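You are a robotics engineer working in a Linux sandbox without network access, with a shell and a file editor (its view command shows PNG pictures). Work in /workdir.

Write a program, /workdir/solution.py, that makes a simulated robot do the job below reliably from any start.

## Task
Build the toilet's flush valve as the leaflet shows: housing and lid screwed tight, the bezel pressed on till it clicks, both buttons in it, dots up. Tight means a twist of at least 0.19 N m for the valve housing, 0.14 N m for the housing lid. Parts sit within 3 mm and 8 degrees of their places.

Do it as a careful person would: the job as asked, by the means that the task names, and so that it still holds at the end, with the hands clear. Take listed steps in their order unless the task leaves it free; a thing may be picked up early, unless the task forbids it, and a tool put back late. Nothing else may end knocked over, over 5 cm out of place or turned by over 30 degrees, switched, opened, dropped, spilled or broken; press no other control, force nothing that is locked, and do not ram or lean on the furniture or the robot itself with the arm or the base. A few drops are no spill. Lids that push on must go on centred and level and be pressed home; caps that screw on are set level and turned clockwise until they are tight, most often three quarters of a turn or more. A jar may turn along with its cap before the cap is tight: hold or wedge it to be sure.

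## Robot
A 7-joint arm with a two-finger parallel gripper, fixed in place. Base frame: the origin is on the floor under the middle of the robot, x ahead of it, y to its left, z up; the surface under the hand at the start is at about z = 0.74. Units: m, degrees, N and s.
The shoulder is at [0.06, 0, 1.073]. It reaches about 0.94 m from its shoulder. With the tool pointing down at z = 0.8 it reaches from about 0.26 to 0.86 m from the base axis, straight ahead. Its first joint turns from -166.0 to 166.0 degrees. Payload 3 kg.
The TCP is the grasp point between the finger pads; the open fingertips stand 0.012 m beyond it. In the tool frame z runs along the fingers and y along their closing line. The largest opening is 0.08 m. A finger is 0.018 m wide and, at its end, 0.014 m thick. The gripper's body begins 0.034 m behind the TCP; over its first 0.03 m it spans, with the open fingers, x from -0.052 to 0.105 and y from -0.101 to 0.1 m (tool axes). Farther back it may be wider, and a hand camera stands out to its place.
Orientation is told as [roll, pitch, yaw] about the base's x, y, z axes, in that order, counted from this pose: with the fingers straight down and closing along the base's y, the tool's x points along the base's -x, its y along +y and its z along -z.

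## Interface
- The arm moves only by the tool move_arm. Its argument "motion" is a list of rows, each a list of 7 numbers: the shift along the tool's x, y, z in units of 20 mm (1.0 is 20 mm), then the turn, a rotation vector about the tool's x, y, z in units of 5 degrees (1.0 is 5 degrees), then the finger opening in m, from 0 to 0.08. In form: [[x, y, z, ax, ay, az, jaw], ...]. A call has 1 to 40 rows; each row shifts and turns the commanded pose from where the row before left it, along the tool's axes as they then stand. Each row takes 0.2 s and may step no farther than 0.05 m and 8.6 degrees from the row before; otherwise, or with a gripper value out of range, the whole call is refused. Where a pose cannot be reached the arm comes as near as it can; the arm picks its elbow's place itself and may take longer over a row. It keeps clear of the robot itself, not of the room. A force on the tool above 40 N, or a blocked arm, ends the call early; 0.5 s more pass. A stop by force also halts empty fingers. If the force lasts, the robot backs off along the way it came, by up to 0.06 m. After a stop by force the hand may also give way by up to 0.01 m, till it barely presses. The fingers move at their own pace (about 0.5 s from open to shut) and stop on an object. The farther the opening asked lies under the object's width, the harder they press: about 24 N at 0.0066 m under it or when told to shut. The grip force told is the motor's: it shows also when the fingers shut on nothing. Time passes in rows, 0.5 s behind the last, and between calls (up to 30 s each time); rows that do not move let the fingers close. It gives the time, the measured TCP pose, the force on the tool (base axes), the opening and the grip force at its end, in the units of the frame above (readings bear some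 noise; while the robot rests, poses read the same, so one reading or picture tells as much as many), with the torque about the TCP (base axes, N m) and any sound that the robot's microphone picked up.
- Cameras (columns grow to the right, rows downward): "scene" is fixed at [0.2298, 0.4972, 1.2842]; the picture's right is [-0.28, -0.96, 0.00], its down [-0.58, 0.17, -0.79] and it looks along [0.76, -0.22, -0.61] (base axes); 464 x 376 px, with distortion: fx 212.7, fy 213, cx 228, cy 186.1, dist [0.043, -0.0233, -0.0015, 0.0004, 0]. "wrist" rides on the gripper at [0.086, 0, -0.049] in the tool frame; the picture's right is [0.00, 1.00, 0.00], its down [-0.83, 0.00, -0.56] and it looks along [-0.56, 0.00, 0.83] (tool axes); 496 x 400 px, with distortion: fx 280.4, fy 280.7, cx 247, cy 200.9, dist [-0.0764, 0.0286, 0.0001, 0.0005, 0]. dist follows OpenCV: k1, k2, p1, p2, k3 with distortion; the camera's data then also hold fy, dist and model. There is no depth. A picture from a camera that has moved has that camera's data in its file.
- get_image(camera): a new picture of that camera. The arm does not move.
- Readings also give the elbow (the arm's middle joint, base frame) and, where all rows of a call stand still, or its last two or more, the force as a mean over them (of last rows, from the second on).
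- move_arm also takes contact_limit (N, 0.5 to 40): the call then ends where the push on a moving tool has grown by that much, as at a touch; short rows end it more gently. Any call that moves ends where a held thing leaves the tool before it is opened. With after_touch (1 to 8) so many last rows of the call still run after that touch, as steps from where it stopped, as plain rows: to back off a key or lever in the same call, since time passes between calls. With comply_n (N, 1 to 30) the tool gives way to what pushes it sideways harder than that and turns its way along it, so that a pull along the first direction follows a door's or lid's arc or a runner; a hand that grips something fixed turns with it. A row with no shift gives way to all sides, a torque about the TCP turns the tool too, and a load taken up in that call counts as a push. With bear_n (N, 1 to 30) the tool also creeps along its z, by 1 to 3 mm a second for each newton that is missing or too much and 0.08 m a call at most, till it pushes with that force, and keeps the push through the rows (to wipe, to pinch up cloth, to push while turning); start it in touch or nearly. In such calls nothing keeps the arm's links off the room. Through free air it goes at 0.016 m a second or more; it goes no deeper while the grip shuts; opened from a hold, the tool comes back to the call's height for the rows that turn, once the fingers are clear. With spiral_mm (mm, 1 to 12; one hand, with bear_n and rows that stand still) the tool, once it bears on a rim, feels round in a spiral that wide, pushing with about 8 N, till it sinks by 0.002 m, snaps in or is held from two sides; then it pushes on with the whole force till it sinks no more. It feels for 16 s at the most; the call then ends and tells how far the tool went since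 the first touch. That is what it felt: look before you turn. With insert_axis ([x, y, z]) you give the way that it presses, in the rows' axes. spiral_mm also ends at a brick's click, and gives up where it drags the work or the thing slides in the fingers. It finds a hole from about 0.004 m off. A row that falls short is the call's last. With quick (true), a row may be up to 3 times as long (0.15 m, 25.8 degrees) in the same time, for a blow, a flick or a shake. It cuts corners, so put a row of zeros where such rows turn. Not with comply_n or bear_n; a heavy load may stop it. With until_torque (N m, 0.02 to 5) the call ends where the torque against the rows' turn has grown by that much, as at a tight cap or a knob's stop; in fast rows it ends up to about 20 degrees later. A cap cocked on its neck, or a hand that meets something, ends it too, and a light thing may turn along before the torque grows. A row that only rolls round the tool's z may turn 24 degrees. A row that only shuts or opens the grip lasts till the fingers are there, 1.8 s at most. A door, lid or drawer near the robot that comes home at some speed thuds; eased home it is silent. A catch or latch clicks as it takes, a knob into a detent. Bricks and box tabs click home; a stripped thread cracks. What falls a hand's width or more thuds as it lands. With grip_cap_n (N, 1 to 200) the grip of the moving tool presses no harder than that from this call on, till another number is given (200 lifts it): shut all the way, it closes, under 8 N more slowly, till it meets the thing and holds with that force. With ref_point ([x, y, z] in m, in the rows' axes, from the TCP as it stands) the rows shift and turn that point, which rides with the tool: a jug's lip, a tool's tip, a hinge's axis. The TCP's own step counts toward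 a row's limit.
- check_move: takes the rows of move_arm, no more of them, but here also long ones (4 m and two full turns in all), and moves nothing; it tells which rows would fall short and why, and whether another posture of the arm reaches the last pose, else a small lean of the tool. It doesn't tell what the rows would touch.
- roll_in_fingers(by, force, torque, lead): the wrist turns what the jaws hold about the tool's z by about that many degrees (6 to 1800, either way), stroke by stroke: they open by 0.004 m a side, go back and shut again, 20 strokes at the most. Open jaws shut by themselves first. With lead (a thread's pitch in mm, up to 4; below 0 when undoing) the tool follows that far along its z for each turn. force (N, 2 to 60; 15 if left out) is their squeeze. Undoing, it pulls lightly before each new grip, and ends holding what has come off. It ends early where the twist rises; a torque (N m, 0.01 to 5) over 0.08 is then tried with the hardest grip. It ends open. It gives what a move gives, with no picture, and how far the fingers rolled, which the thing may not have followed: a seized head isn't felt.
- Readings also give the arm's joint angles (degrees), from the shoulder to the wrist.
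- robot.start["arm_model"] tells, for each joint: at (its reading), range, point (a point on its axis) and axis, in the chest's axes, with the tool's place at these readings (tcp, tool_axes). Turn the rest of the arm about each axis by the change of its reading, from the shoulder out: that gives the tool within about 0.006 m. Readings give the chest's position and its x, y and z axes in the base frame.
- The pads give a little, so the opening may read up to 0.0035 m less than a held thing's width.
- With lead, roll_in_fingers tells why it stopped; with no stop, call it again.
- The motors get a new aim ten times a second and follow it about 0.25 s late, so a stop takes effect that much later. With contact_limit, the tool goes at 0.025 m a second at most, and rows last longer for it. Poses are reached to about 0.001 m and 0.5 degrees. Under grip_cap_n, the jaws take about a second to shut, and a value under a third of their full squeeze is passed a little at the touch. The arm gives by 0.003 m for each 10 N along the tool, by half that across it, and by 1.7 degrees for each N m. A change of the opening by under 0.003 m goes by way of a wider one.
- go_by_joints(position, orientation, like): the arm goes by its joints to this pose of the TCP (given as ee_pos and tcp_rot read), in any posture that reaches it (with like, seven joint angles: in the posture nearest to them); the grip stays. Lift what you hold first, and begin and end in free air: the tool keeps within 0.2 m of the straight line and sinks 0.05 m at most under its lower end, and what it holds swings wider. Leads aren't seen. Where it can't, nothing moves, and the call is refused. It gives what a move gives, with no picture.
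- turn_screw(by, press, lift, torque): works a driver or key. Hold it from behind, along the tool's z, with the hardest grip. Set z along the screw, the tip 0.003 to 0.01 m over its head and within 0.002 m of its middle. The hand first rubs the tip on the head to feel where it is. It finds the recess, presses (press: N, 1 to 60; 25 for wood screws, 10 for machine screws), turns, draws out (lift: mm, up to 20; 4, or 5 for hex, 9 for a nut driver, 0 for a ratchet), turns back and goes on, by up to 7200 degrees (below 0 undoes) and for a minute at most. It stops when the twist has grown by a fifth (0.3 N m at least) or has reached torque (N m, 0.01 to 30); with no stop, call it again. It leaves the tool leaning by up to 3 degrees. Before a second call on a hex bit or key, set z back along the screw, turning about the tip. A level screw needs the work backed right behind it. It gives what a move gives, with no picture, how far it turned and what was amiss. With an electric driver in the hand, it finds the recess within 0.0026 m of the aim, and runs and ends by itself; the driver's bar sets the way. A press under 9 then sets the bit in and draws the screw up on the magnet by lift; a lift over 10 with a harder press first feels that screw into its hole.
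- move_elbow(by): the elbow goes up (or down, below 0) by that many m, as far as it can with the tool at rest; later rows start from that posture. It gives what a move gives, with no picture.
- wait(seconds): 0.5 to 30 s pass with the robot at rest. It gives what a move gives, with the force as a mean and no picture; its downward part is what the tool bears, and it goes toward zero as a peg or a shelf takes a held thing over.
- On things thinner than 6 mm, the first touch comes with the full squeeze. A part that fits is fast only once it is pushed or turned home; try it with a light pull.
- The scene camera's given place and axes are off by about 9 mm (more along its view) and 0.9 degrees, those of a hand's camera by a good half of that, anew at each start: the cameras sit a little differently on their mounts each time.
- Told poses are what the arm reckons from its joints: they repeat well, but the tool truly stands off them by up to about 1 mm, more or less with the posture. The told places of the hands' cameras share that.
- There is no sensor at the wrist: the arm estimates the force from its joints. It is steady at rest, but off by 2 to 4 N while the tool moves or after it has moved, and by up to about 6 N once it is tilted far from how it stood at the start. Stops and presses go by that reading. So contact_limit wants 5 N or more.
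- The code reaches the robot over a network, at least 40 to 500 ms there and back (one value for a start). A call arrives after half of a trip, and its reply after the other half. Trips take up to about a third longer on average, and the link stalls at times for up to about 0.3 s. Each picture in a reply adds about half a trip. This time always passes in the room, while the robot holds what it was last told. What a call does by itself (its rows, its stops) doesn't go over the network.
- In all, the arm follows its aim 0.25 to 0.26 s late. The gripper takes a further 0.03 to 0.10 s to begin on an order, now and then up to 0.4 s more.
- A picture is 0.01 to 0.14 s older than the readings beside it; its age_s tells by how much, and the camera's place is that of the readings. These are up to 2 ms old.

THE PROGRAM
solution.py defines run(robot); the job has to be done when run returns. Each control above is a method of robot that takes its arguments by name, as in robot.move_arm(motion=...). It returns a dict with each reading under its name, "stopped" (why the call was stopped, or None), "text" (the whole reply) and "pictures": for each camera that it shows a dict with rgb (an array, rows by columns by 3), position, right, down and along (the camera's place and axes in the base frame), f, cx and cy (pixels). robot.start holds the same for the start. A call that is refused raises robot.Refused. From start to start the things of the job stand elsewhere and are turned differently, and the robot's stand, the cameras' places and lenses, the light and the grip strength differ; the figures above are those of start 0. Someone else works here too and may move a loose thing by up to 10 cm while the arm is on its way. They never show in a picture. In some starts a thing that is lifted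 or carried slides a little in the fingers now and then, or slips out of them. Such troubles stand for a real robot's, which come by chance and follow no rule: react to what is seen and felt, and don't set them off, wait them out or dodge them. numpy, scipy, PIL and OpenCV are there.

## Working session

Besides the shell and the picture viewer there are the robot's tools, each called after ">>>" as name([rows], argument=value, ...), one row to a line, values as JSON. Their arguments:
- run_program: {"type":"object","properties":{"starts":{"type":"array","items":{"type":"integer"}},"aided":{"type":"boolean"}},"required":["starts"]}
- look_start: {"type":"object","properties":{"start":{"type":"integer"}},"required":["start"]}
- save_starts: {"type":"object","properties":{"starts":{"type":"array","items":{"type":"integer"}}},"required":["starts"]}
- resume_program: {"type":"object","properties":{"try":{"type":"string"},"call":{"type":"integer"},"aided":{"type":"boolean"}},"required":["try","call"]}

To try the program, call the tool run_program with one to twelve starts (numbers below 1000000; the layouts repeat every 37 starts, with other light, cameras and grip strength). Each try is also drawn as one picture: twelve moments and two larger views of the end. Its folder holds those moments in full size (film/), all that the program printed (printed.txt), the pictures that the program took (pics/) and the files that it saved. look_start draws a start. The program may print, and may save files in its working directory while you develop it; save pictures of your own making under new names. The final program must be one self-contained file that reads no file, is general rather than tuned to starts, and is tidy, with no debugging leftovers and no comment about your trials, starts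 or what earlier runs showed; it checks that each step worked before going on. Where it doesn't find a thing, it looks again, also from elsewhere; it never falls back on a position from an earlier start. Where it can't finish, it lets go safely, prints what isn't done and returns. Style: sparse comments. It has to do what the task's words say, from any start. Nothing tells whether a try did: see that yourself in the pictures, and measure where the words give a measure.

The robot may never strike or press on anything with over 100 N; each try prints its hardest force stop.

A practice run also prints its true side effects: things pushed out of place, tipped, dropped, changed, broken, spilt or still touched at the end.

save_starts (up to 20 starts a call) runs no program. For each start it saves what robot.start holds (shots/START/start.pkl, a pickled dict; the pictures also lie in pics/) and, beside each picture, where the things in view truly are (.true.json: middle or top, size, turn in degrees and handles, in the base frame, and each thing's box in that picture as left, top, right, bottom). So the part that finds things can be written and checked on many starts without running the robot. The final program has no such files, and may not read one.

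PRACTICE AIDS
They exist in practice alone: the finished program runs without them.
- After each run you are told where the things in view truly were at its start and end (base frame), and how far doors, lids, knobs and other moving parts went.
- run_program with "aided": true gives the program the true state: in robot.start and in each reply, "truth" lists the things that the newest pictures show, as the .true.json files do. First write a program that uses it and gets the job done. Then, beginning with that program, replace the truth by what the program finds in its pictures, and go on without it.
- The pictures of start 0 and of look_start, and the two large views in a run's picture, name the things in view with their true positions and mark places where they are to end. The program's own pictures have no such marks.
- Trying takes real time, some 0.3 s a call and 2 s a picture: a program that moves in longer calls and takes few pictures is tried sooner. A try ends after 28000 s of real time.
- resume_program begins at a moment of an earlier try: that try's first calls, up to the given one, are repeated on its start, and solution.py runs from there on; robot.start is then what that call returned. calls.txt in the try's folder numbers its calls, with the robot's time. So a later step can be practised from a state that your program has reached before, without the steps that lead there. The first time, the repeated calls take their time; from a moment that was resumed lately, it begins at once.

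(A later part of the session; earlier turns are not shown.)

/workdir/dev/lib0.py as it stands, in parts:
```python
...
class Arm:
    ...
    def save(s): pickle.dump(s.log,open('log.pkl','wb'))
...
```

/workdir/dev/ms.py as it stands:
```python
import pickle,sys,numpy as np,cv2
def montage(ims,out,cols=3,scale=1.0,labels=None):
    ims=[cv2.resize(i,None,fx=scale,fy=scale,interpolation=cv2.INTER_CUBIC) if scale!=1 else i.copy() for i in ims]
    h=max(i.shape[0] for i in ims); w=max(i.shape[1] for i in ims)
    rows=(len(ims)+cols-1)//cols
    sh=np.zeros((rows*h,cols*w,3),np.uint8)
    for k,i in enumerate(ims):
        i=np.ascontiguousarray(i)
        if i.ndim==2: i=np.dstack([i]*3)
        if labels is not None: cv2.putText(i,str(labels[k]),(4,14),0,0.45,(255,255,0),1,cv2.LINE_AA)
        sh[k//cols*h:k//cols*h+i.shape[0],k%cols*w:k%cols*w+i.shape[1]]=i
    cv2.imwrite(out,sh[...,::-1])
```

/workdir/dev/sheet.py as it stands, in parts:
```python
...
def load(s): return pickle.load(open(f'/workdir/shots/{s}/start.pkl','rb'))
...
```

View /workdir/view/a.png

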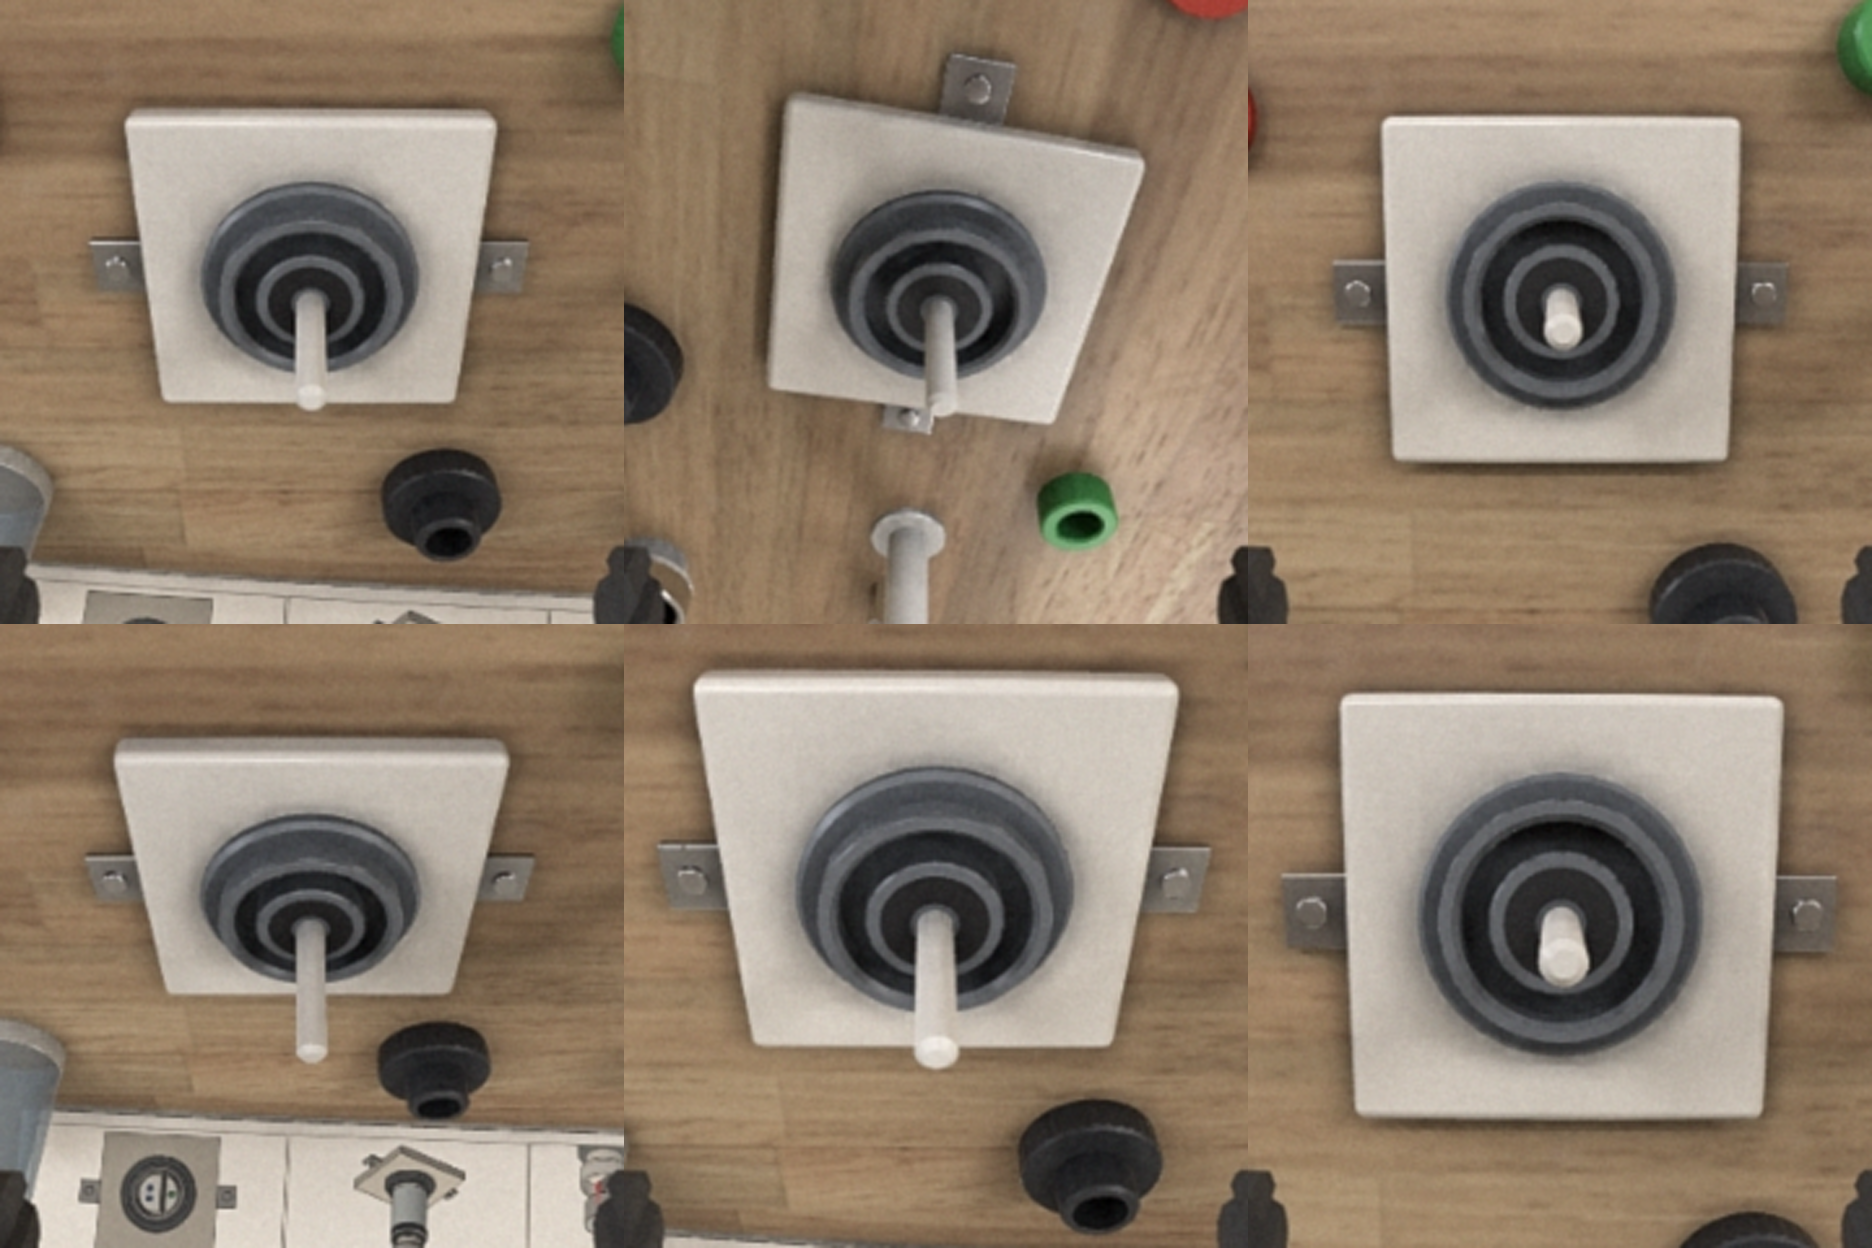

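View /workdir/view/b.png

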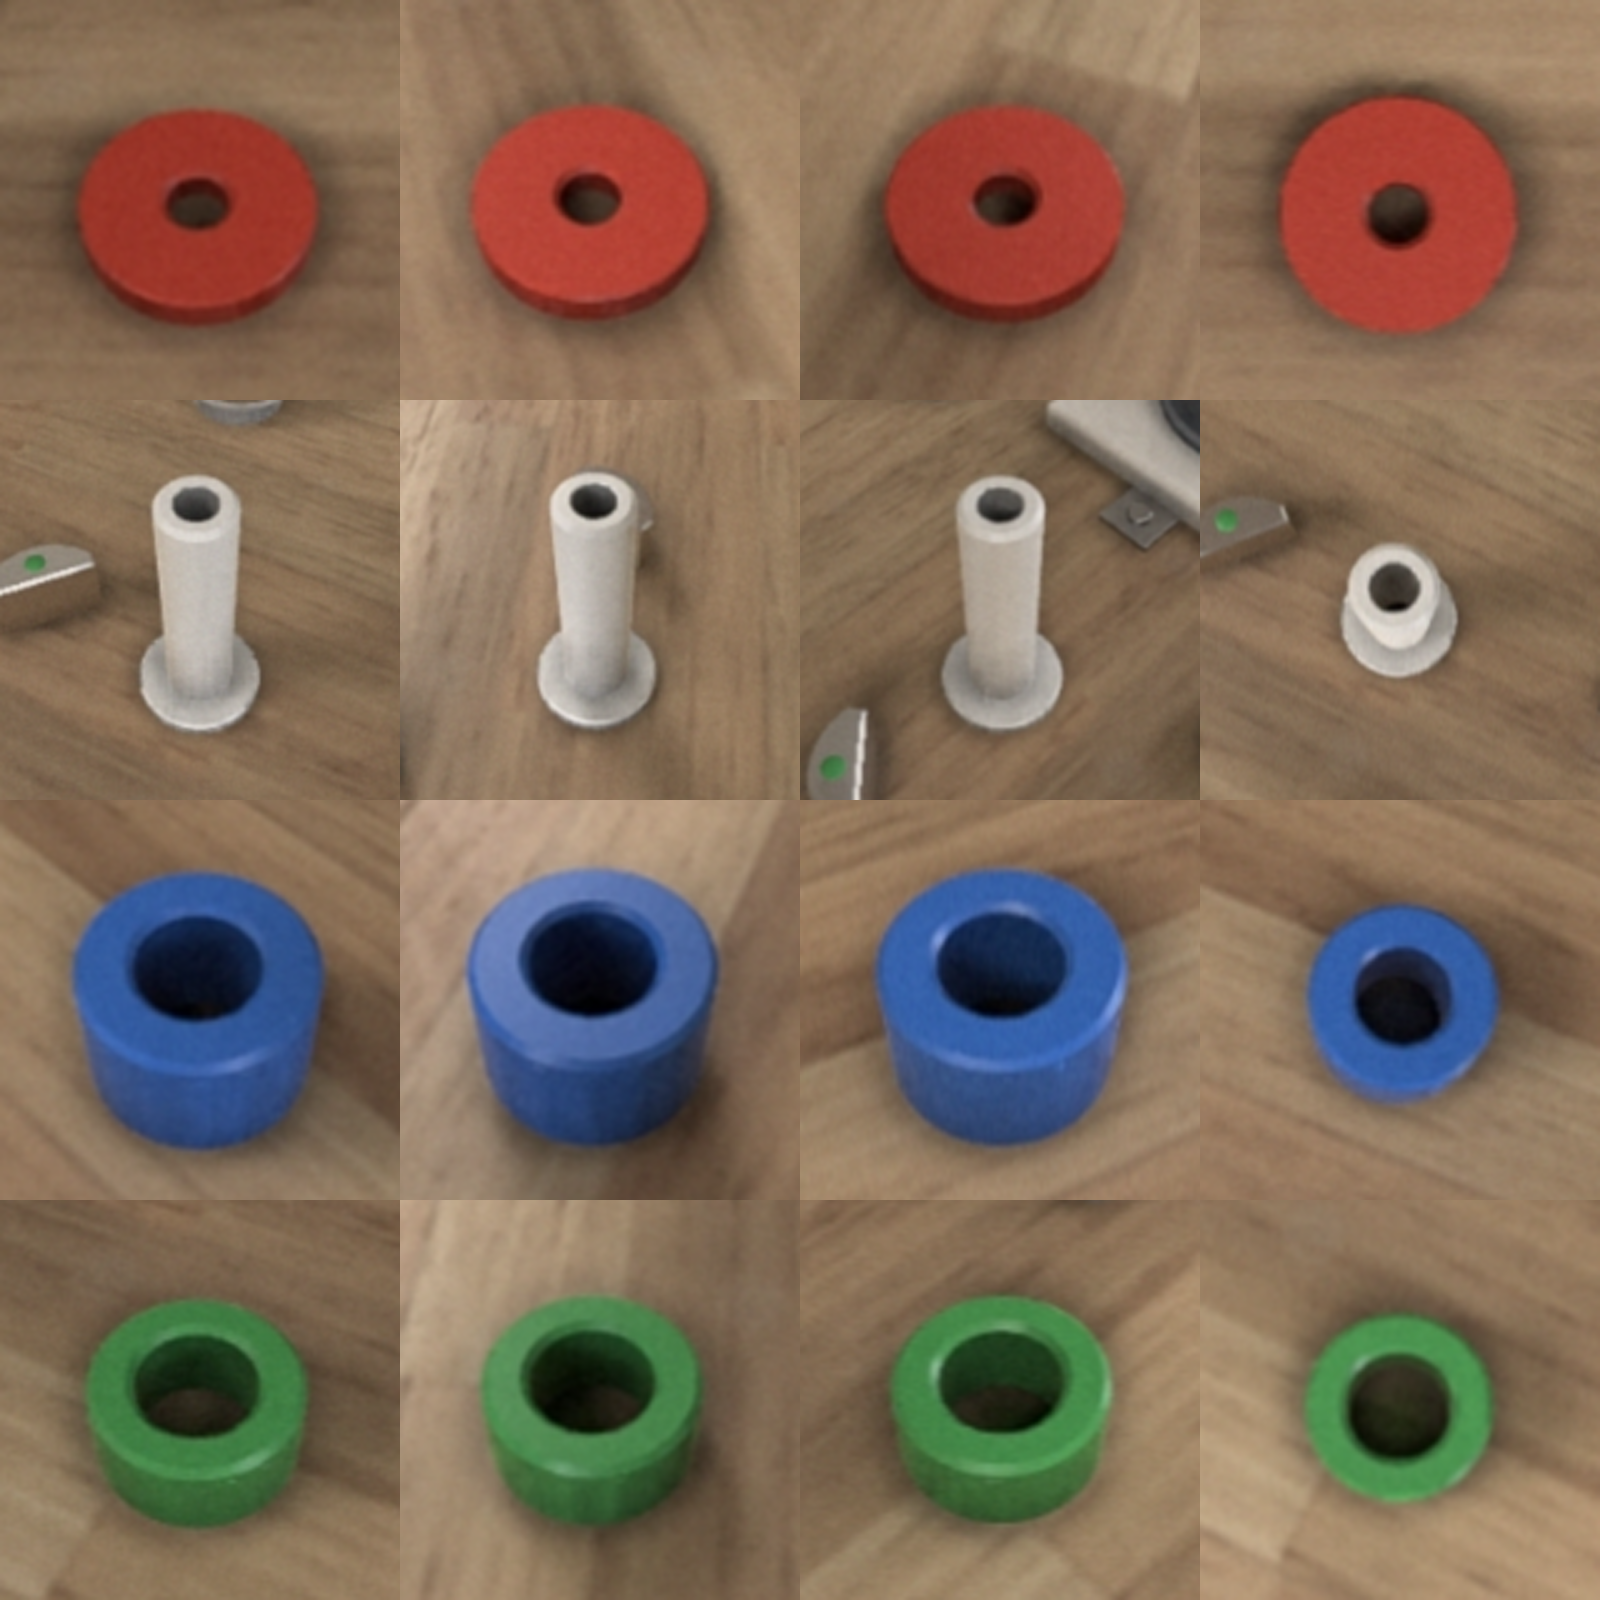

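View /workdir/view/c.png

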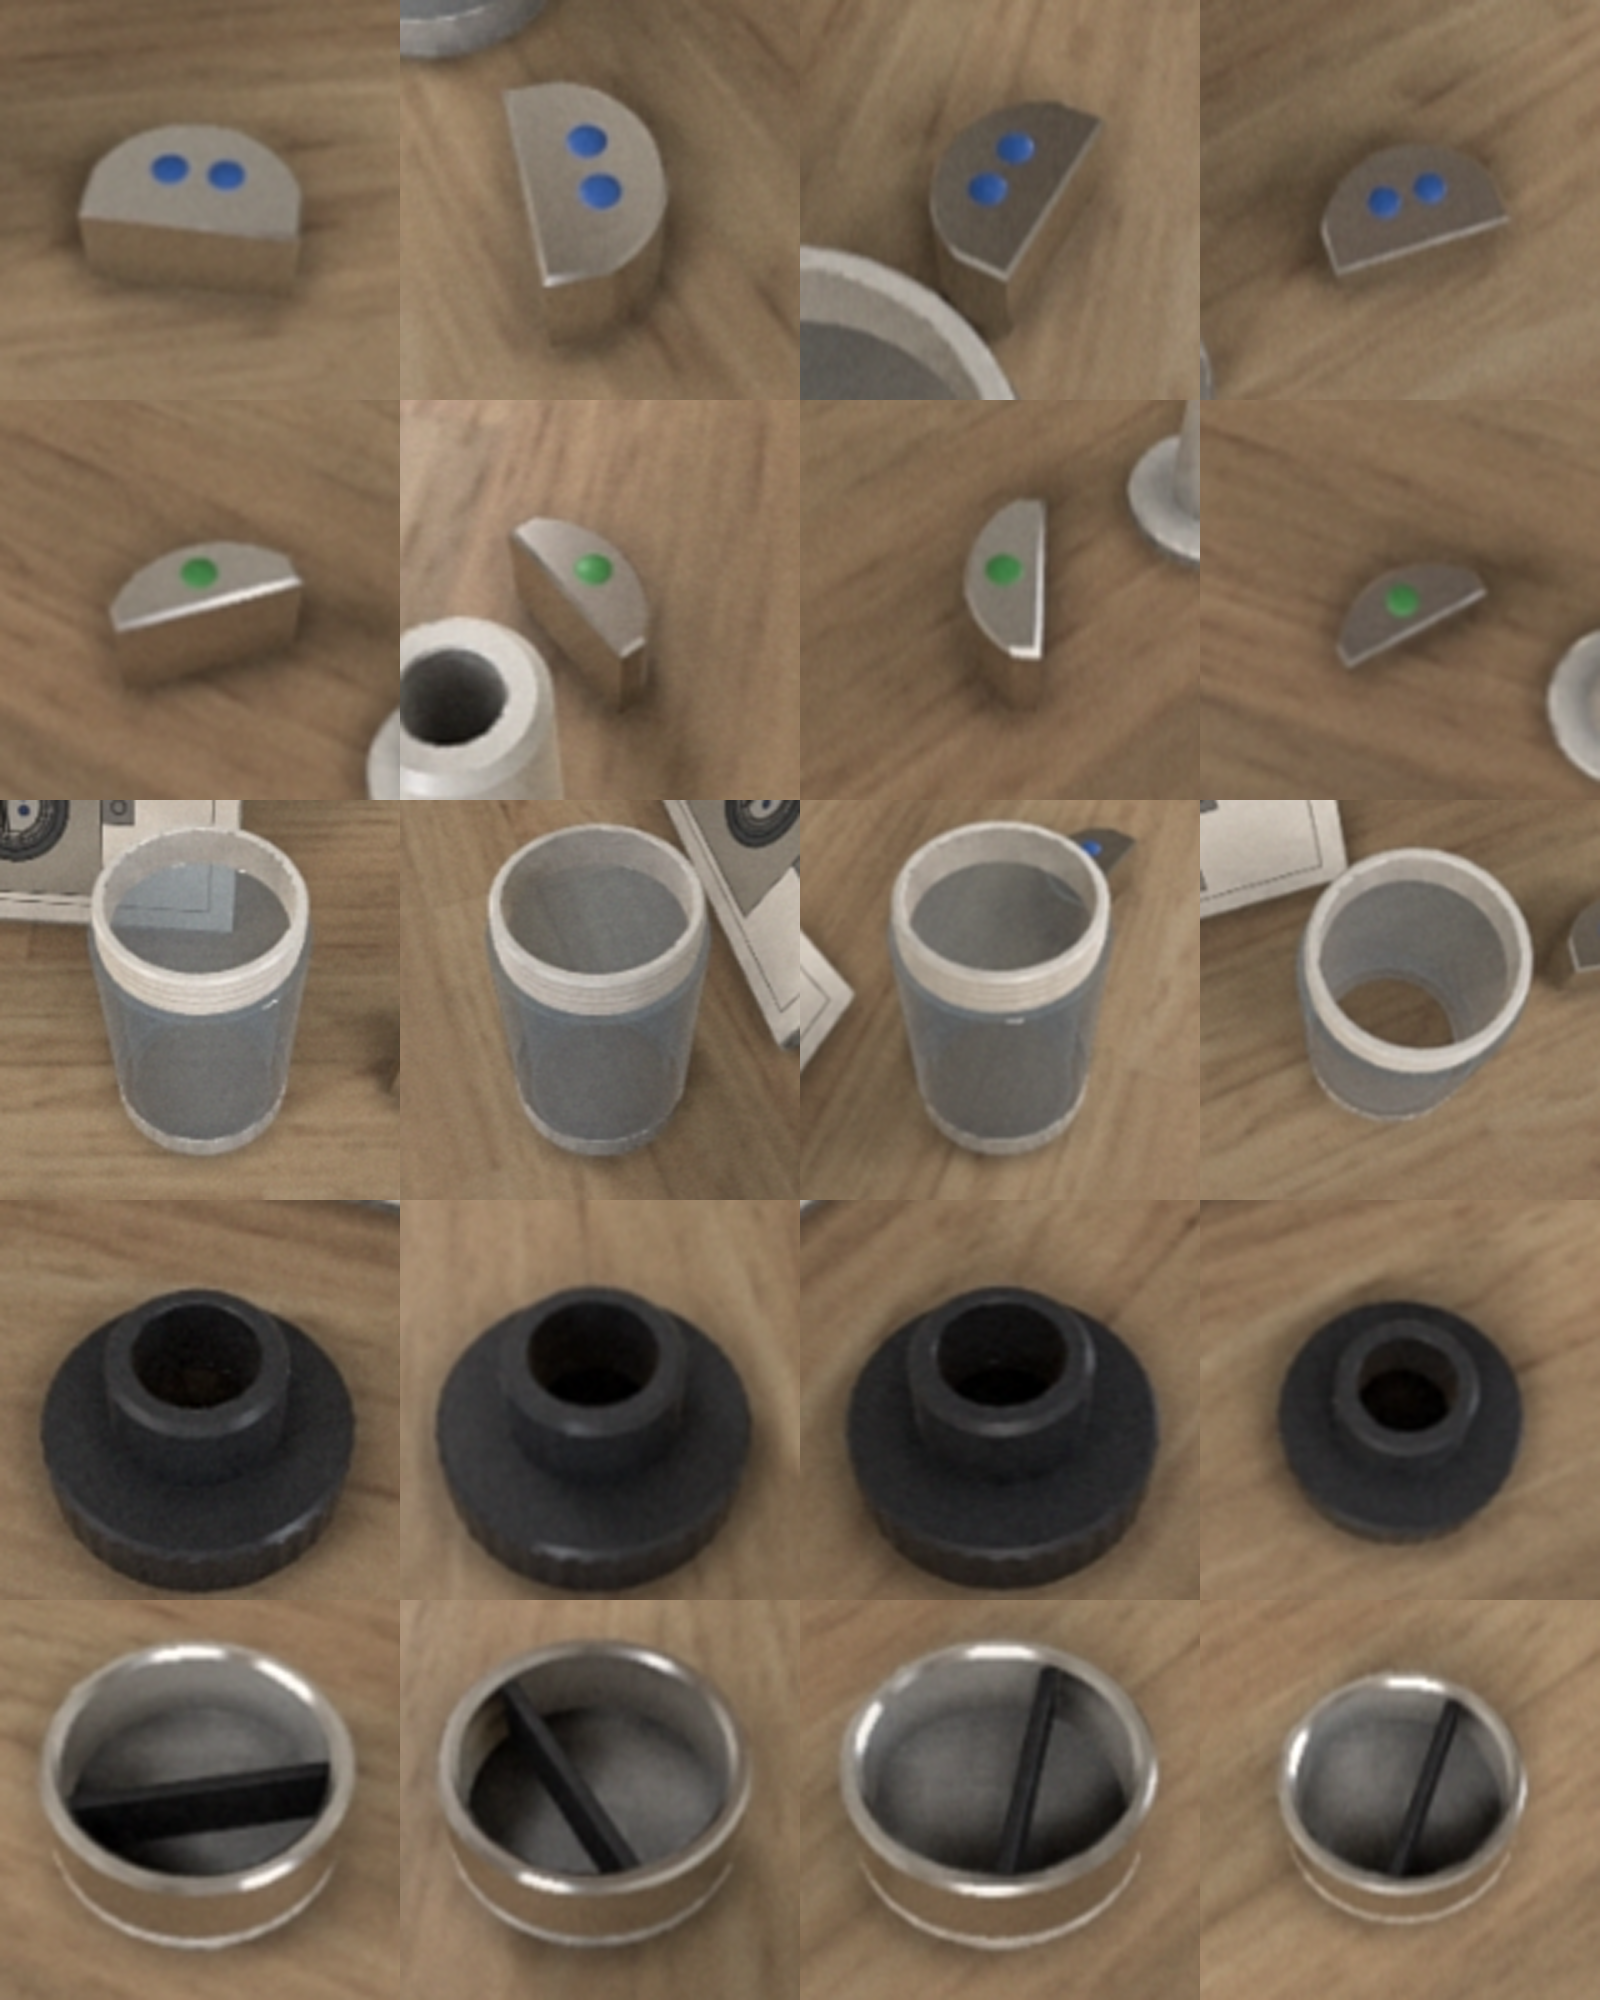

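```bash
cd /workdir; cat > dev/cal0.py <<'E'
import pickle,sys,numpy as np,cv2
from scipy.optimize import least_squares
from scipy.spatial.transform import Rotation as Rot
TABLE=0.74
class View:
    def __init__(s,p,mount):
        s.rgb=p['rgb'].astype(np.float32); s.mount=mount
        s.o0=np.array(p['position'],float); s.A0=np.array([p['right'],p['down'],p['along']],float).T
        s.K=np.array([[p['f'],0,p['cx']],[0,p['fy'],p['cy']],[0,0,1.]]); s.d=np.array(p['dist'],float)
    def pose(s,m=None):
        m=s.mount if m is None else m
        return s.o0+s.A0@m[:3], s.A0@Rot.from_rotvec(m[3:6]).as_matrix()
    def project(s,X,m=None):
        o,A=s.pose(m); c=(X-o)@A; z=np.maximum(c[...,2],1e-3); x=c[...,0]/z; y=c[...,1]/z
        r=np.minimum(x*x+y*y,2.5); k1,k2,p1,p2,k3=s.d; g=1+r*(k1+r*(k2+r*k3))
        return np.stack([s.K[0,0]*(x*g+2*p1*x*y+p2*(r+2*x*x))+s.K[0,2], s.K[1,1]*(y*g+p1*(r+2*y*y)+2*p2*x*y)+s.K[1,2]],-1)
    def ortho(s,img,c,half,z,res=0.001):
        g=np.arange(-half,half+res/2,res); X=np.stack([*np.meshgrid(c[0]+g,c[1]+g),np.full((len(g),len(g)),z)],-1)
        uv=s.project(X).astype(np.float32)
        return cv2.remap(img,uv[...,0],uv[...,1],cv2.INTER_CUBIC)
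def woodmask(v):
    L=np.log(cv2.GaussianBlur(v.rgb,(0,0),1)+8); a=L[...,0]-L[...,2]; b=L[...,1]-(L[...,0]+L[...,2])/2
    a0,b0=np.median(a[:280]),np.median(b[:280])
    return ((abs(a-a0)<0.2)&(abs(b-b0)<0.07)).astype(np.float32)
def calibrate(V,c,mount,half=0.2,verbose=True,prior=1.0):
    z=TABLE
    for it in range(3):
        O=[]
        for v in V:
            g=v.ortho(np.log(v.rgb.mean(2)+8),c,half,z); m=v.ortho(woodmask(v),c,half,z)>0.9
            m=cv2.erode(cv2.morphologyEx(m.astype(np.uint8),cv2.MORPH_CLOSE,np.ones((3,3))),np.ones((5,5))).astype(np.float32)
            h=(cv2.GaussianBlur(g,(0,0),1.0)-cv2.GaussianBlur(g*m,(0,0),5)/(cv2.GaussianBlur(m,(0,0),5)+1e-3))*m
            h/=np.sqrt(cv2.GaussianBlur(h*h,(0,0),12))+0.005
            O.append((np.clip(128+40*h,0,255).astype(np.uint8),cv2.erode(m,np.ones((31,31))).astype(np.uint8)))
        M=[]
        for i in range(len(V)):
            for j in range(i):
                m=O[i][1]&O[j][1]
                p=cv2.goodFeaturesToTrack(O[i][0],60,0.02,15,mask=m,blockSize=15)
                if p is None: continue
                q,ok,_=cv2.calcOpticalFlowPyrLK(O[i][0],O[j][0],p,None,winSize=(31,31),maxLevel=2 if it==0 else 0)
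                for a,b,o in zip(p[:,0],q[:,0],ok[:,0]):
                    if not o: continue
                    A=cv2.getRectSubPix(O[i][0],(31,31),tuple(map(float,a))); B=cv2.getRectSubPix(O[j][0],(31,31),tuple(map(float,b)))
                    if cv2.matchTemplate(A,B,cv2.TM_CCOEFF_NORMED)[0,0]>0.7: M.append((i,j,*a,*b))
        M=np.array(M); I=M[:,:2].astype(int)
        P=[np.c_[c[:2]-half+M[:,k:k+2]*0.001,np.full(len(M),z)] for k in (2,4)]
        ps=[v.pose() for v in V]; o=np.array([p[0] for p in ps]); A=np.array([p[1] for p in ps])
        D=[np.einsum('nji,nj->ni',A[I[:,k]],P[k]-o[I[:,k]]) for k in (0,1)]
        def res(x):
            ps=[v.pose(x) for v in V]; o=np.array([p[0] for p in ps]); A=np.array([p[1] for p in ps]); out=[]
            for k in (0,1):
                d=np.einsum('nij,nj->ni',A[I[:,k]],D[k]); oo=o[I[:,k]]; out.append(oo[:,:2]+d[:,:2]*((x[6]-oo[:,2])/d[:,2])[:,None])
            return ((out[0]-out[1])/0.0005).ravel()
        r=least_squares(res,np.r_[mount,z],loss='cauchy',x_scale=1e-3)
        mount[:]=r.x[:6]; z=r.x[6]
        if verbose: print(len(M),np.round(r.x[:3]*1e3,2),np.round(np.degrees(r.x[3:6]),3),round(z,5),np.round(np.median(abs(r.fun.reshape(-1,2)),0)*0.5,3))
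    return z
if __name__=='__main__':
    L=pickle.load(open('/workdir/runs/005_start0/log.pkl','rb'))
    for sel in (range(14),(0,2,3,5,8),(1,4,6,7,9,10),(0,2,8),(11,12,3,7)):
        mount=np.zeros(6); V=[View(L[i][1]['pictures']['wrist'],mount) for i in sel]
        print(sel); calibrate(V,np.array([0.6,0.15]),mount)
E
time python3 dev/cal0.py
```

```text
range(0, 14)
5292 [-1.76  0.26  0.13] [-0.235  0.488 -0.166] 0.7398 [0.152 0.24 ]
5371 [-1.8   0.26  0.12] [-0.236  0.494 -0.164] 0.7398 [0.159 0.235]
5369 [-1.8   0.26  0.13] [-0.236  0.494 -0.164] 0.7398 [0.158 0.236]
(0, 2, 3, 5, 8)
580 [-1.67  0.45  1.61] [-0.196  0.467 -0.104] 0.73999 [0.152 0.227]
593 [-1.66  0.43  1.62] [-0.201  0.464 -0.099] 0.73999 [0.159 0.228]
593 [-1.65  0.43  1.49] [-0.201  0.463 -0.098] 0.73998 [0.157 0.225]
(1, 4, 6, 7, 9, 10)
863 [-1.67  0.42  2.73] [-0.213  0.472 -0.191] 0.74014 [0.174 0.271]
885 [-1.7   0.42  2.71] [-0.214  0.477 -0.183] 0.74014 [0.181 0.274]
885 [-1.68  0.42  2.67] [-0.212  0.473 -0.178] 0.74013 [0.182 0.272]
(0, 2, 8)
170 [  9.71 121.17 -46.29] [-0.224 -3.753  6.111] 0.96989 [0.172 0.149]
43 [ 66.89 226.52 -18.79] [ -0.758 -62.656  92.159] 1.01788 [0.128 0.104]
30 [ 70.91 220.37 -38.17] [ -0.716 -55.108  81.376] 1.03027 [0.143 0.13 ]
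(11, 12, 3, 7)
355 [-1.53  0.34 -0.78] [-0.223  0.42  -0.084] 0.73986 [0.083 0.263]
356 [-1.53  0.39 -1.09] [-0.213  0.418 -0.074] 0.73982 [0.092 0.265]
356 [-1.52  0.4  -1.07] [-0.21   0.417 -0.076] 0.73981 [0.09  0.262]
real	0m12.824s
user	0m12.800s
sys	0m1.572s
```

```bash
cd /workdir; cat > dev/t1.py <<'E'
from cal0 import *
L=pickle.load(open('/workdir/runs/005_start0/log.pkl','rb'))
for sel in (list(range(14))+[14,18,22,26,30,34,38,42,46],list(range(14))+[15,16,17,19,20,21,27,28,29],(0,2,3,5,8,13,14,26),range(50)):
    mount=np.zeros(6); V=[View(L[i][1]['pictures']['wrist'],mount) for i in sel]
    print(sel); calibrate(V,np.array([0.6,0.2]),mount,half=0.3)
np.save('/workdir/dev/mount0.npy',mount)
E
cd dev; time python3 t1.py
```

```text
[0, 1, 2, 3, 4, 5, 6, 7, 8, 9, 10, 11, 12, 13, 14, 18, 22, 26, 30, 34, 38, 42, 46]
11036 [-1.64  0.18 -0.99] [-0.25   0.47  -0.155] 0.73967 [0.17  0.282]
11171 [-1.64  0.17 -0.99] [-0.251  0.47  -0.155] 0.73968 [0.179 0.282]
11152 [-1.64  0.17 -0.99] [-0.251  0.47  -0.155] 0.73968 [0.179 0.284]
[0, 1, 2, 3, 4, 5, 6, 7, 8, 9, 10, 11, 12, 13, 15, 16, 17, 19, 20, 21, 27, 28, 29]
13055 [-1.78  0.32 -0.86] [-0.23   0.476 -0.118] 0.73976 [0.165 0.286]
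13123 [-1.78  0.3  -0.87] [-0.233  0.476 -0.118] 0.73976 [0.175 0.283]
13129 [-1.78  0.31 -0.87] [-0.232  0.476 -0.118] 0.73976 [0.174 0.283]
(0, 2, 3, 5, 8, 13, 14, 26)
1542 [-1.81  0.23 -0.95] [-0.238  0.499 -0.187] 0.73968 [0.154 0.251]
1550 [-1.81  0.24 -0.96] [-0.237  0.499 -0.186] 0.73968 [0.16  0.259]
1547 [-1.83  0.25 -0.95] [-0.236  0.501 -0.186] 0.73968 [0.159 0.26 ]
range(0, 50)
40160 [-1.77  0.31 -1.06] [-0.23   0.476 -0.129] 0.73975 [0.18 0.3 ]
40909 [-1.76  0.31 -1.07] [-0.23   0.475 -0.13 ] 0.73975 [0.188 0.297]
41008 [-1.76  0.31 -1.06] [-0.23   0.475 -0.13 ] 0.73975 [0.188 0.296]
real	1m41.892s
user	1m45.318s
sys	0m7.536s
```

```bash
cd /workdir; cat > dev/t2.py <<'E'
from cal0 import *
from ms import montage
from scipy.ndimage import map_coordinates
L=pickle.load(open('/workdir/runs/005_start0/log.pkl','rb'))
mount=np.load('/workdir/dev/mount0.npy')
V=[View(l[1]['pictures']['wrist'],mount) for l in L]
def grad(v):
    g=cv2.GaussianBlur(np.sqrt(v.rgb),(0,0),0.7); v.gx=cv2.Sobel(g,cv2.CV_32F,1,0)/8; v.gy=cv2.Sobel(g,cv2.CV_32F,0,1)/8
for v in V: grad(v)
def rz(vs,c,rs,zs):
    a=np.linspace(0,2*np.pi,60,endpoint=False); out=0
    R,Z=np.meshgrid(rs,zs)
    for v in vs:
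        X=np.stack([c[0]+R[...,None]*np.cos(a),c[1]+R[...,None]*np.sin(a),Z[...,None]+0*a+0.73975],-1)
        uv=v.project(X); t=np.roll(uv,1,-2)-np.roll(uv,-1,-2); t/=np.linalg.norm(t,axis=-1,keepdims=True)+1e-9
        u=uv.reshape(len(zs),-1,2).astype(np.float32); t=t.reshape(len(zs),-1,2)
        g=cv2.remap(v.gx,u[...,0],u[...,1],1)*t[...,1:]-cv2.remap(v.gy,u[...,0],u[...,1],1)*t[...,:1]
        out=out+np.sqrt(np.linalg.norm(g,axis=-1)).reshape(len(zs),len(rs),-1).mean(-1)
    return out/len(vs)
if __name__=='__main__':
  from scipy.optimize import minimize
  from scipy.ndimage import maximum_filter
  T={t['name']:t for t in L[0][1]['truth']}; T['base']={'centre':[0.652,0.153,0],'size':[0.09,0,0.09]}
  for n in ['base','seal washer','overflow tube','blue float','green float','valve housing','housing lid','button bezel']:
    vs=[v for v,l in zip(V,L) if l[0]==n]; t=T[n]
    rs=np.arange(0.002,t['size'][0]/2+0.003,0.00025); zs=np.arange(-0.003,t['size'][2]+0.004,0.0005)
    f=lambda c:-np.sort(rz(vs,np.array(t['centre'][:2])+c*1e-3,rs[::2],zs[::3]).ravel())[-15:].mean()
    r=minimize(f,[0,0],method='Nelder-Mead',options=dict(xatol=0.05,initial_simplex=[[0,0],[1,0],[0,1]],maxfev=50))
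    c=np.array(t['centre'][:2])+r.x*1e-3; m=rz(vs,c,rs,zs)
    pk=np.argwhere((m==maximum_filter(m,(9,7)))&(m>m.min()+0.45*(m.max()-m.min())))
    print(n,np.round(c,4),np.round(r.x,2),[(round(rs[j]*1e3,2),round(zs[i]*1e3,1),round(float(m[i,j]),2)) for i,j in pk])
E
cd dev; time python3 t2.py | sed 's/np.float64//g'
```

```text
base [0.6484 0.1524] [-3.64 -0.57] [((28.0), (-2.5), 0.78), ((2.0), (-0.5), 0.88), ((34.75), (3.0), 0.81), ((32.5), (7.5), 0.81), ((19.0), (10.5), 0.86), ((4.75), (13.0), 0.84), ((40.5), (14.5), 0.95), ((21.25), (16.5), 0.88), ((42.0), (19.5), 0.94), ((30.5), (26.5), 0.95), ((36.75), (28.0), 0.83), ((14.25), (29.5), 0.85), ((21.5), (29.5), 0.87), ((28.5), (29.5), 0.96), ((5.0), (30.0), 1.01), ((18.0), (30.0), 1.17), ((26.75), (37.0), 0.88), ((24.25), (39.0), 0.87), ((26.0), (41.5), 0.88), ((15.25), (44.0), 0.87), ((7.0), (47.5), 0.89), ((21.25), (53.5), 0.77), ((29.25), (55.0), 0.78), ((8.25), (57.0), 0.85), ((8.25), (61.5), 0.86), ((3.5), (83.0), 0.78), ((7.0), (83.5), 0.8), ((5.5), (85.0), 0.79)]
seal washer [0.5821 0.014 ] [-1.89 -0.05] [((2.0), (1.0), 0.86), ((5.5), (7.5), 1.42), ((21.5), (8.0), 0.97)]
overflow tube [0.6359 0.3133] [-1.12  0.28] [((20.0), (3.0), 1.23), ((10.5), (86.5), 1.12), ((5.5), (87.5), 1.9)]
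blue float [0.5451 0.5185] [-0.87 -0.51] [((7.0), (2.5), 0.83), ((2.25), (15.0), 1.02), ((11.0), (28.5), 1.58), ((21.5), (28.5), 1.06)]
green float [0.5559 0.2716] [-1.14 -0.42] [((10.75), (2.5), 0.84), ((2.0), (3.5), 0.84), ((6.0), (9.5), 0.85), ((11.0), (18.5), 1.51), ((19.5), (18.5), 0.89)]
valve housing [ 0.7776 -0.0084] [-0.39 -0.41] [((27.25), (-0.5), 0.67), ((7.75), (52.0), 0.67), ((2.5), (58.5), 0.68), ((24.25), (77.5), 0.87), ((21.25), (82.5), 0.77), ((26.25), (82.5), 0.9), ((26.75), (87.5), 0.94), ((25.5), (91.5), 1.08), ((22.5), (92.0), 1.2), ((23.5), (94.0), 1.16)]
housing lid [0.7821 0.2168] [-0.86 -0.17] [((31.75), (8.5), 0.89), ((4.0), (12.0), 0.91), ((29.5), (14.5), 1.05), ((2.0), (19.5), 0.87), ((8.0), (19.5), 0.9), ((4.5), (23.5), 0.93), ((6.25), (26.0), 0.88), ((16.0), (32.5), 1.01), ((11.0), (34.0), 1.46)]
button bezel [0.7744 0.3629] [-0.57 -0.07] [((6.0), (0.5), 0.81), ((26.25), (17.0), 0.85), ((21.75), (27.0), 0.91), ((25.5), (29.0), 0.98), ((23.25), (32.0), 1.35), ((26.75), (32.5), 1.02), ((24.5), (35.0), 1.15)]
real	0m49.865s
user	0m48.853s
sys	0m4.131s
```

```bash
cd /workdir; cat > dev/t3.py <<'E'
from t2 import *
Z=0.73975
def grid(im,res,half):
    im=np.clip(im,0,255).astype(np.uint8).copy(); n=im.shape[0]
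    for k in np.arange(-half,half+1e-6,0.01):
        p=int(round((k+half)/res)); im[p:p+1,::4]=(255,255,0); im[::4,p:p+1]=(255,255,0)
    return im
def rorth(vs,c,yaw,half,z,res):
    g=np.arange(-half,half+res/2,res); x,y=np.meshgrid(g,g); a=np.radians(yaw)
    X=np.stack([c[0]+x*np.cos(a)-y*np.sin(a),c[1]+x*np.sin(a)+y*np.cos(a),x*0+z],-1); o=[]
    for v in vs:
        uv=v.project(X).astype(np.float32); o.append(cv2.remap(v.rgb,uv[...,0],uv[...,1],cv2.INTER_CUBIC))
    return grid(np.mean(o,0)*1.2,res,half)
if __name__=='__main__':
  sel=lambda n:[v for v,l in zip(V,L) if l[0]==n]
  ims=[rorth(sel('large flush button'),(0.7762,-0.0942),-15,0.03,Z+0.026,0.0001),rorth(sel('small flush button'),(0.638,0.376),-132,0.03,Z+0.026,0.0001),rorth(sel('button bezel'),(0.7744,0.3629),35,0.03,Z+0.032,0.0001)]
  ims+=[rorth(sel('base'),(0.6484,0.1524),0,0.09,Z+0.011,0.0003),rorth(sel('base'),(0.6484,0.1524),0,0.04,Z+0.030,0.04/300),rorth(sel('base'),(0.6484,0.1524),0,0.02,Z+0.085,0.02/300)]
  montage(ims,'../view/a.png',3)
E
cd dev; python3 t3.py
```

```text
(no output)
```

View /workdir/view/a.png

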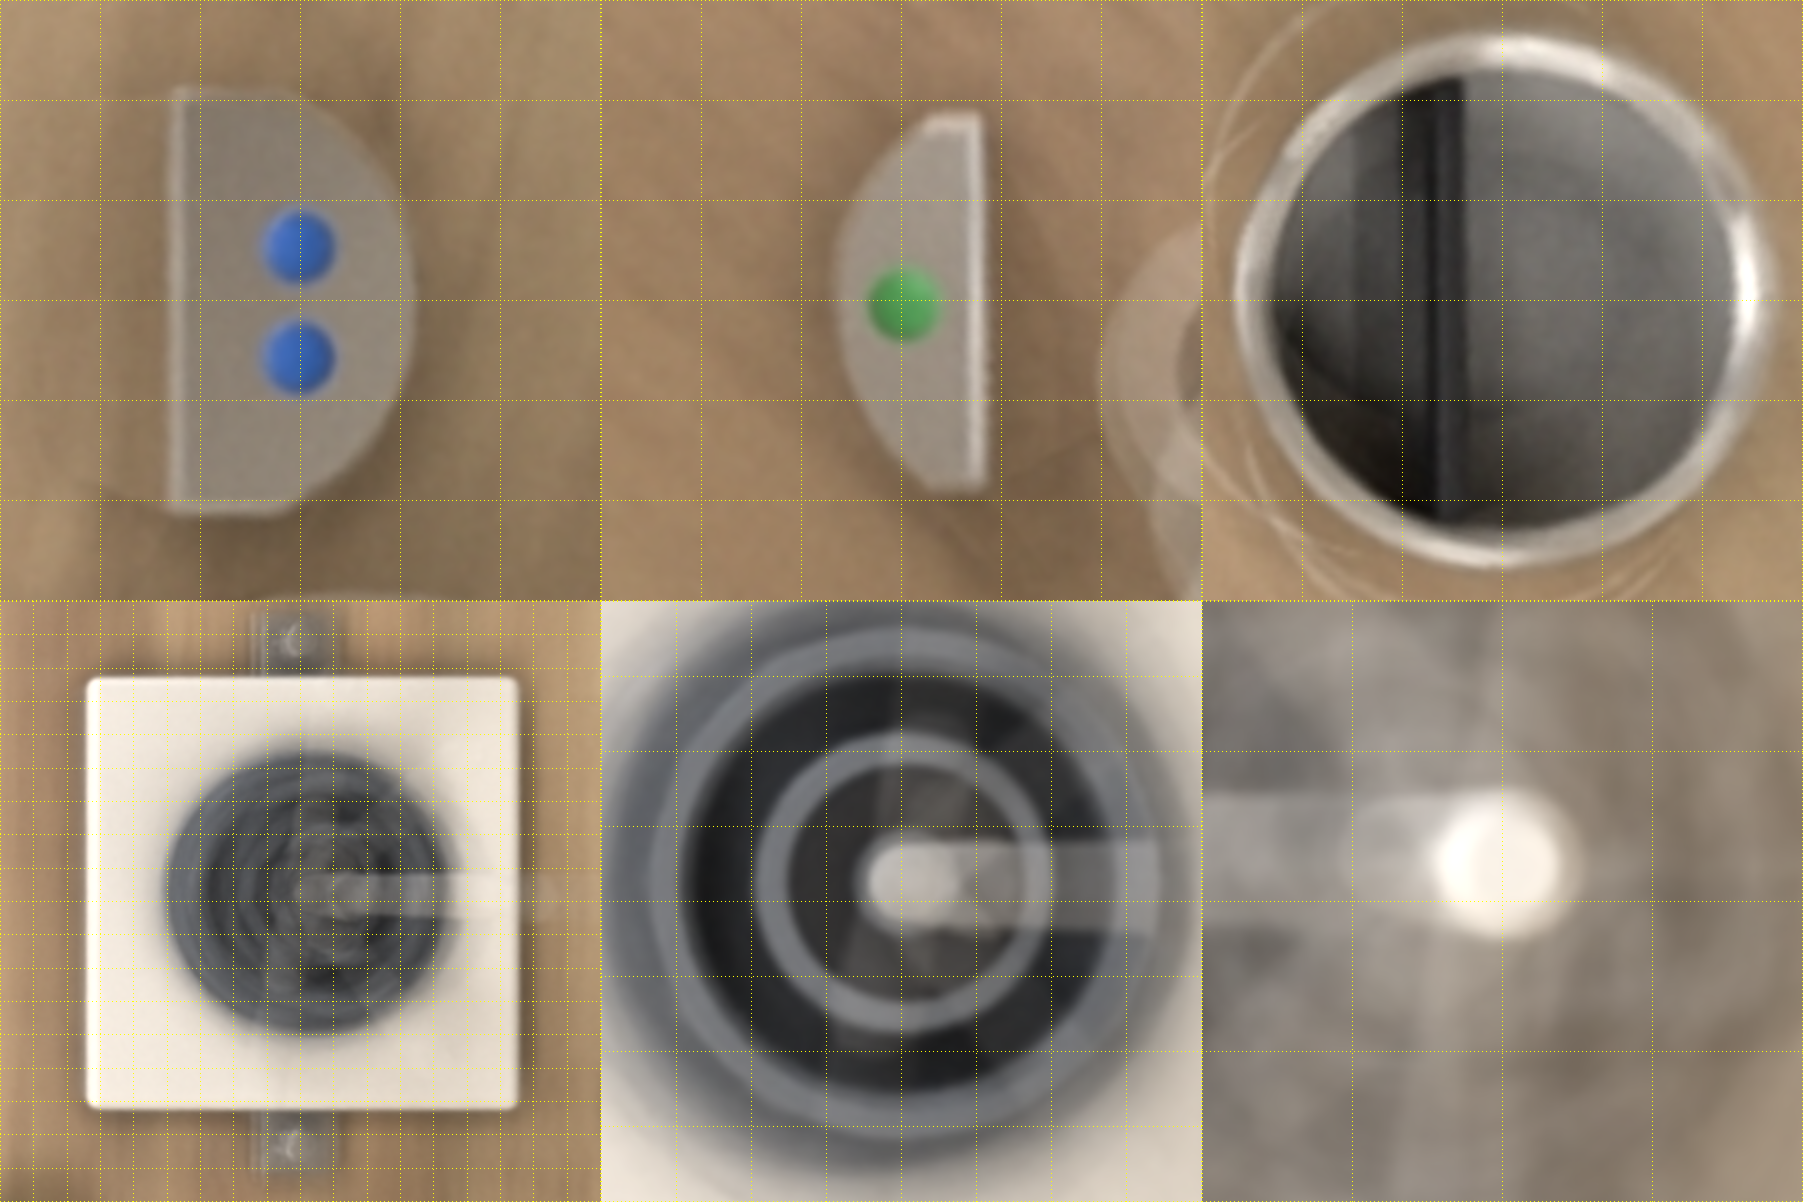

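```bash
cd /workdir; cat > dev/t4.py <<'E'
import pickle,json,numpy as np,cv2
from ms import montage
ims=[pickle.load(open(f'../shots/{s}/start.pkl','rb'))['pictures']['scene']['rgb'] for s in range(12,37)]
montage(ims,'../view/a.png',5,0.85,list(range(12,37)))
for s in range(37):
    T={}
    for c in ('scene','wrist'):
        for t in json.load(open(f'../shots/{s}/pics/000_{c}.true.json'))['things']: T[t['name']]=t
    far={n:round(float(np.hypot(t['centre'][0]-0.06,t['centre'][1])),3) for n,t in T.items()}
    N=list(T); P=np.array([T[n]['centre'][:2] for n in N]); D=np.linalg.norm(P[:,None]-P,axis=-1)+np.eye(9); i,j=np.unravel_index(D.argmin(),D.shape)
    print(s,'min',min(far.values()),{n:d for n,d in far.items() if d>0.78},'closest',N[i],N[j],round(D[i,j],3))
E
cd dev; python3 t4.py
```

```text
0 min 0.524 {'button bezel': 0.802} closest overflow tube small flush button 0.063
1 min 0.348 {} closest small flush button button bezel 0.06
2 min 0.431 {'seal washer': 0.828} closest overflow tube large flush button 0.071
3 min 0.424 {} closest overflow tube button bezel 0.099
4 min 0.469 {'small flush button': 0.85, 'valve housing': 0.782} closest small flush button button bezel 0.079
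5 min 0.369 {'small flush button': 0.838} closest blue float green float 0.099
6 min 0.574 {'large flush button': 0.784, 'valve housing': 0.868} closest overflow tube large flush button 0.088
7 min 0.407 {'seal washer': 0.789, 'small flush button': 0.796} closest green float large flush button 0.066
8 min 0.423 {'button bezel': 0.79} closest large flush button small flush button 0.076
9 min 0.378 {} closest overflow tube blue float 0.077
10 min 0.425 {'small flush button': 0.783} closest green float small flush button 0.076
11 min 0.503 {'seal washer': 0.803, 'blue float': 0.847, 'valve housing': 0.805} closest small flush button button bezel 0.078
12 min 0.485 {'valve housing': 0.785, 'button bezel': 0.844} closest large flush button valve housing 0.079
13 min 0.45 {'button bezel': 0.801} closest blue float small flush button 0.102
14 min 0.381 {'seal washer': 0.782} closest overflow tube green float 0.071
15 min 0.559 {'seal washer': 0.796, 'small flush button': 0.83, 'valve housing': 0.877} closest overflow tube housing lid 0.106
16 min 0.591 {'blue float': 0.838, 'green float': 0.783, 'valve housing': 0.802} closest green float valve housing 0.071
17 min 0.451 {'small flush button': 0.793, 'button bezel': 0.845} closest small flush button housing lid 0.086
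18 min 0.424 {'button bezel': 0.828} closest blue float small flush button 0.068
19 min 0.53 {'button bezel': 0.827} closest overflow tube green float 0.077
20 min 0.44 {} closest green float small flush button 0.066
21 min 0.449 {'button bezel': 0.786} closest seal washer overflow tube 0.094
22 min 0.435 {'blue float': 0.828, 'small flush button': 0.837} closest blue float button bezel 0.086
23 min 0.433 {'valve housing': 0.807, 'button bezel': 0.881} closest seal washer large flush button 0.077
24 min 0.471 {'seal washer': 0.872} closest overflow tube button bezel 0.085
25 min 0.476 {} closest seal washer blue float 0.099
26 min 0.438 {'valve housing': 0.873} closest green float housing lid 0.119
27 min 0.333 {} closest blue float large flush button 0.076
28 min 0.338 {} closest large flush button button bezel 0.092
29 min 0.41 {'small flush button': 0.886, 'valve housing': 0.781} closest green float large flush button 0.075
30 min 0.507 {'small flush button': 0.868, 'button bezel': 0.805} closest seal washer blue float 0.101
31 min 0.401 {'seal washer': 0.785} closest seal washer small flush button 0.084
32 min 0.382 {} closest valve housing button bezel 0.11
33 min 0.436 {'small flush button': 0.87, 'button bezel': 0.825} closest blue float valve housing 0.09
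34 min 0.506 {'overflow tube': 0.795, 'large flush button': 0.783, 'small flush button': 0.824} closest seal washer large flush button 0.068
35 min 0.486 {'valve housing': 0.798, 'housing lid': 0.874} closest small flush button valve housing 0.088
36 min 0.45 {'small flush button': 0.863} closest blue float button bezel 0.084
```

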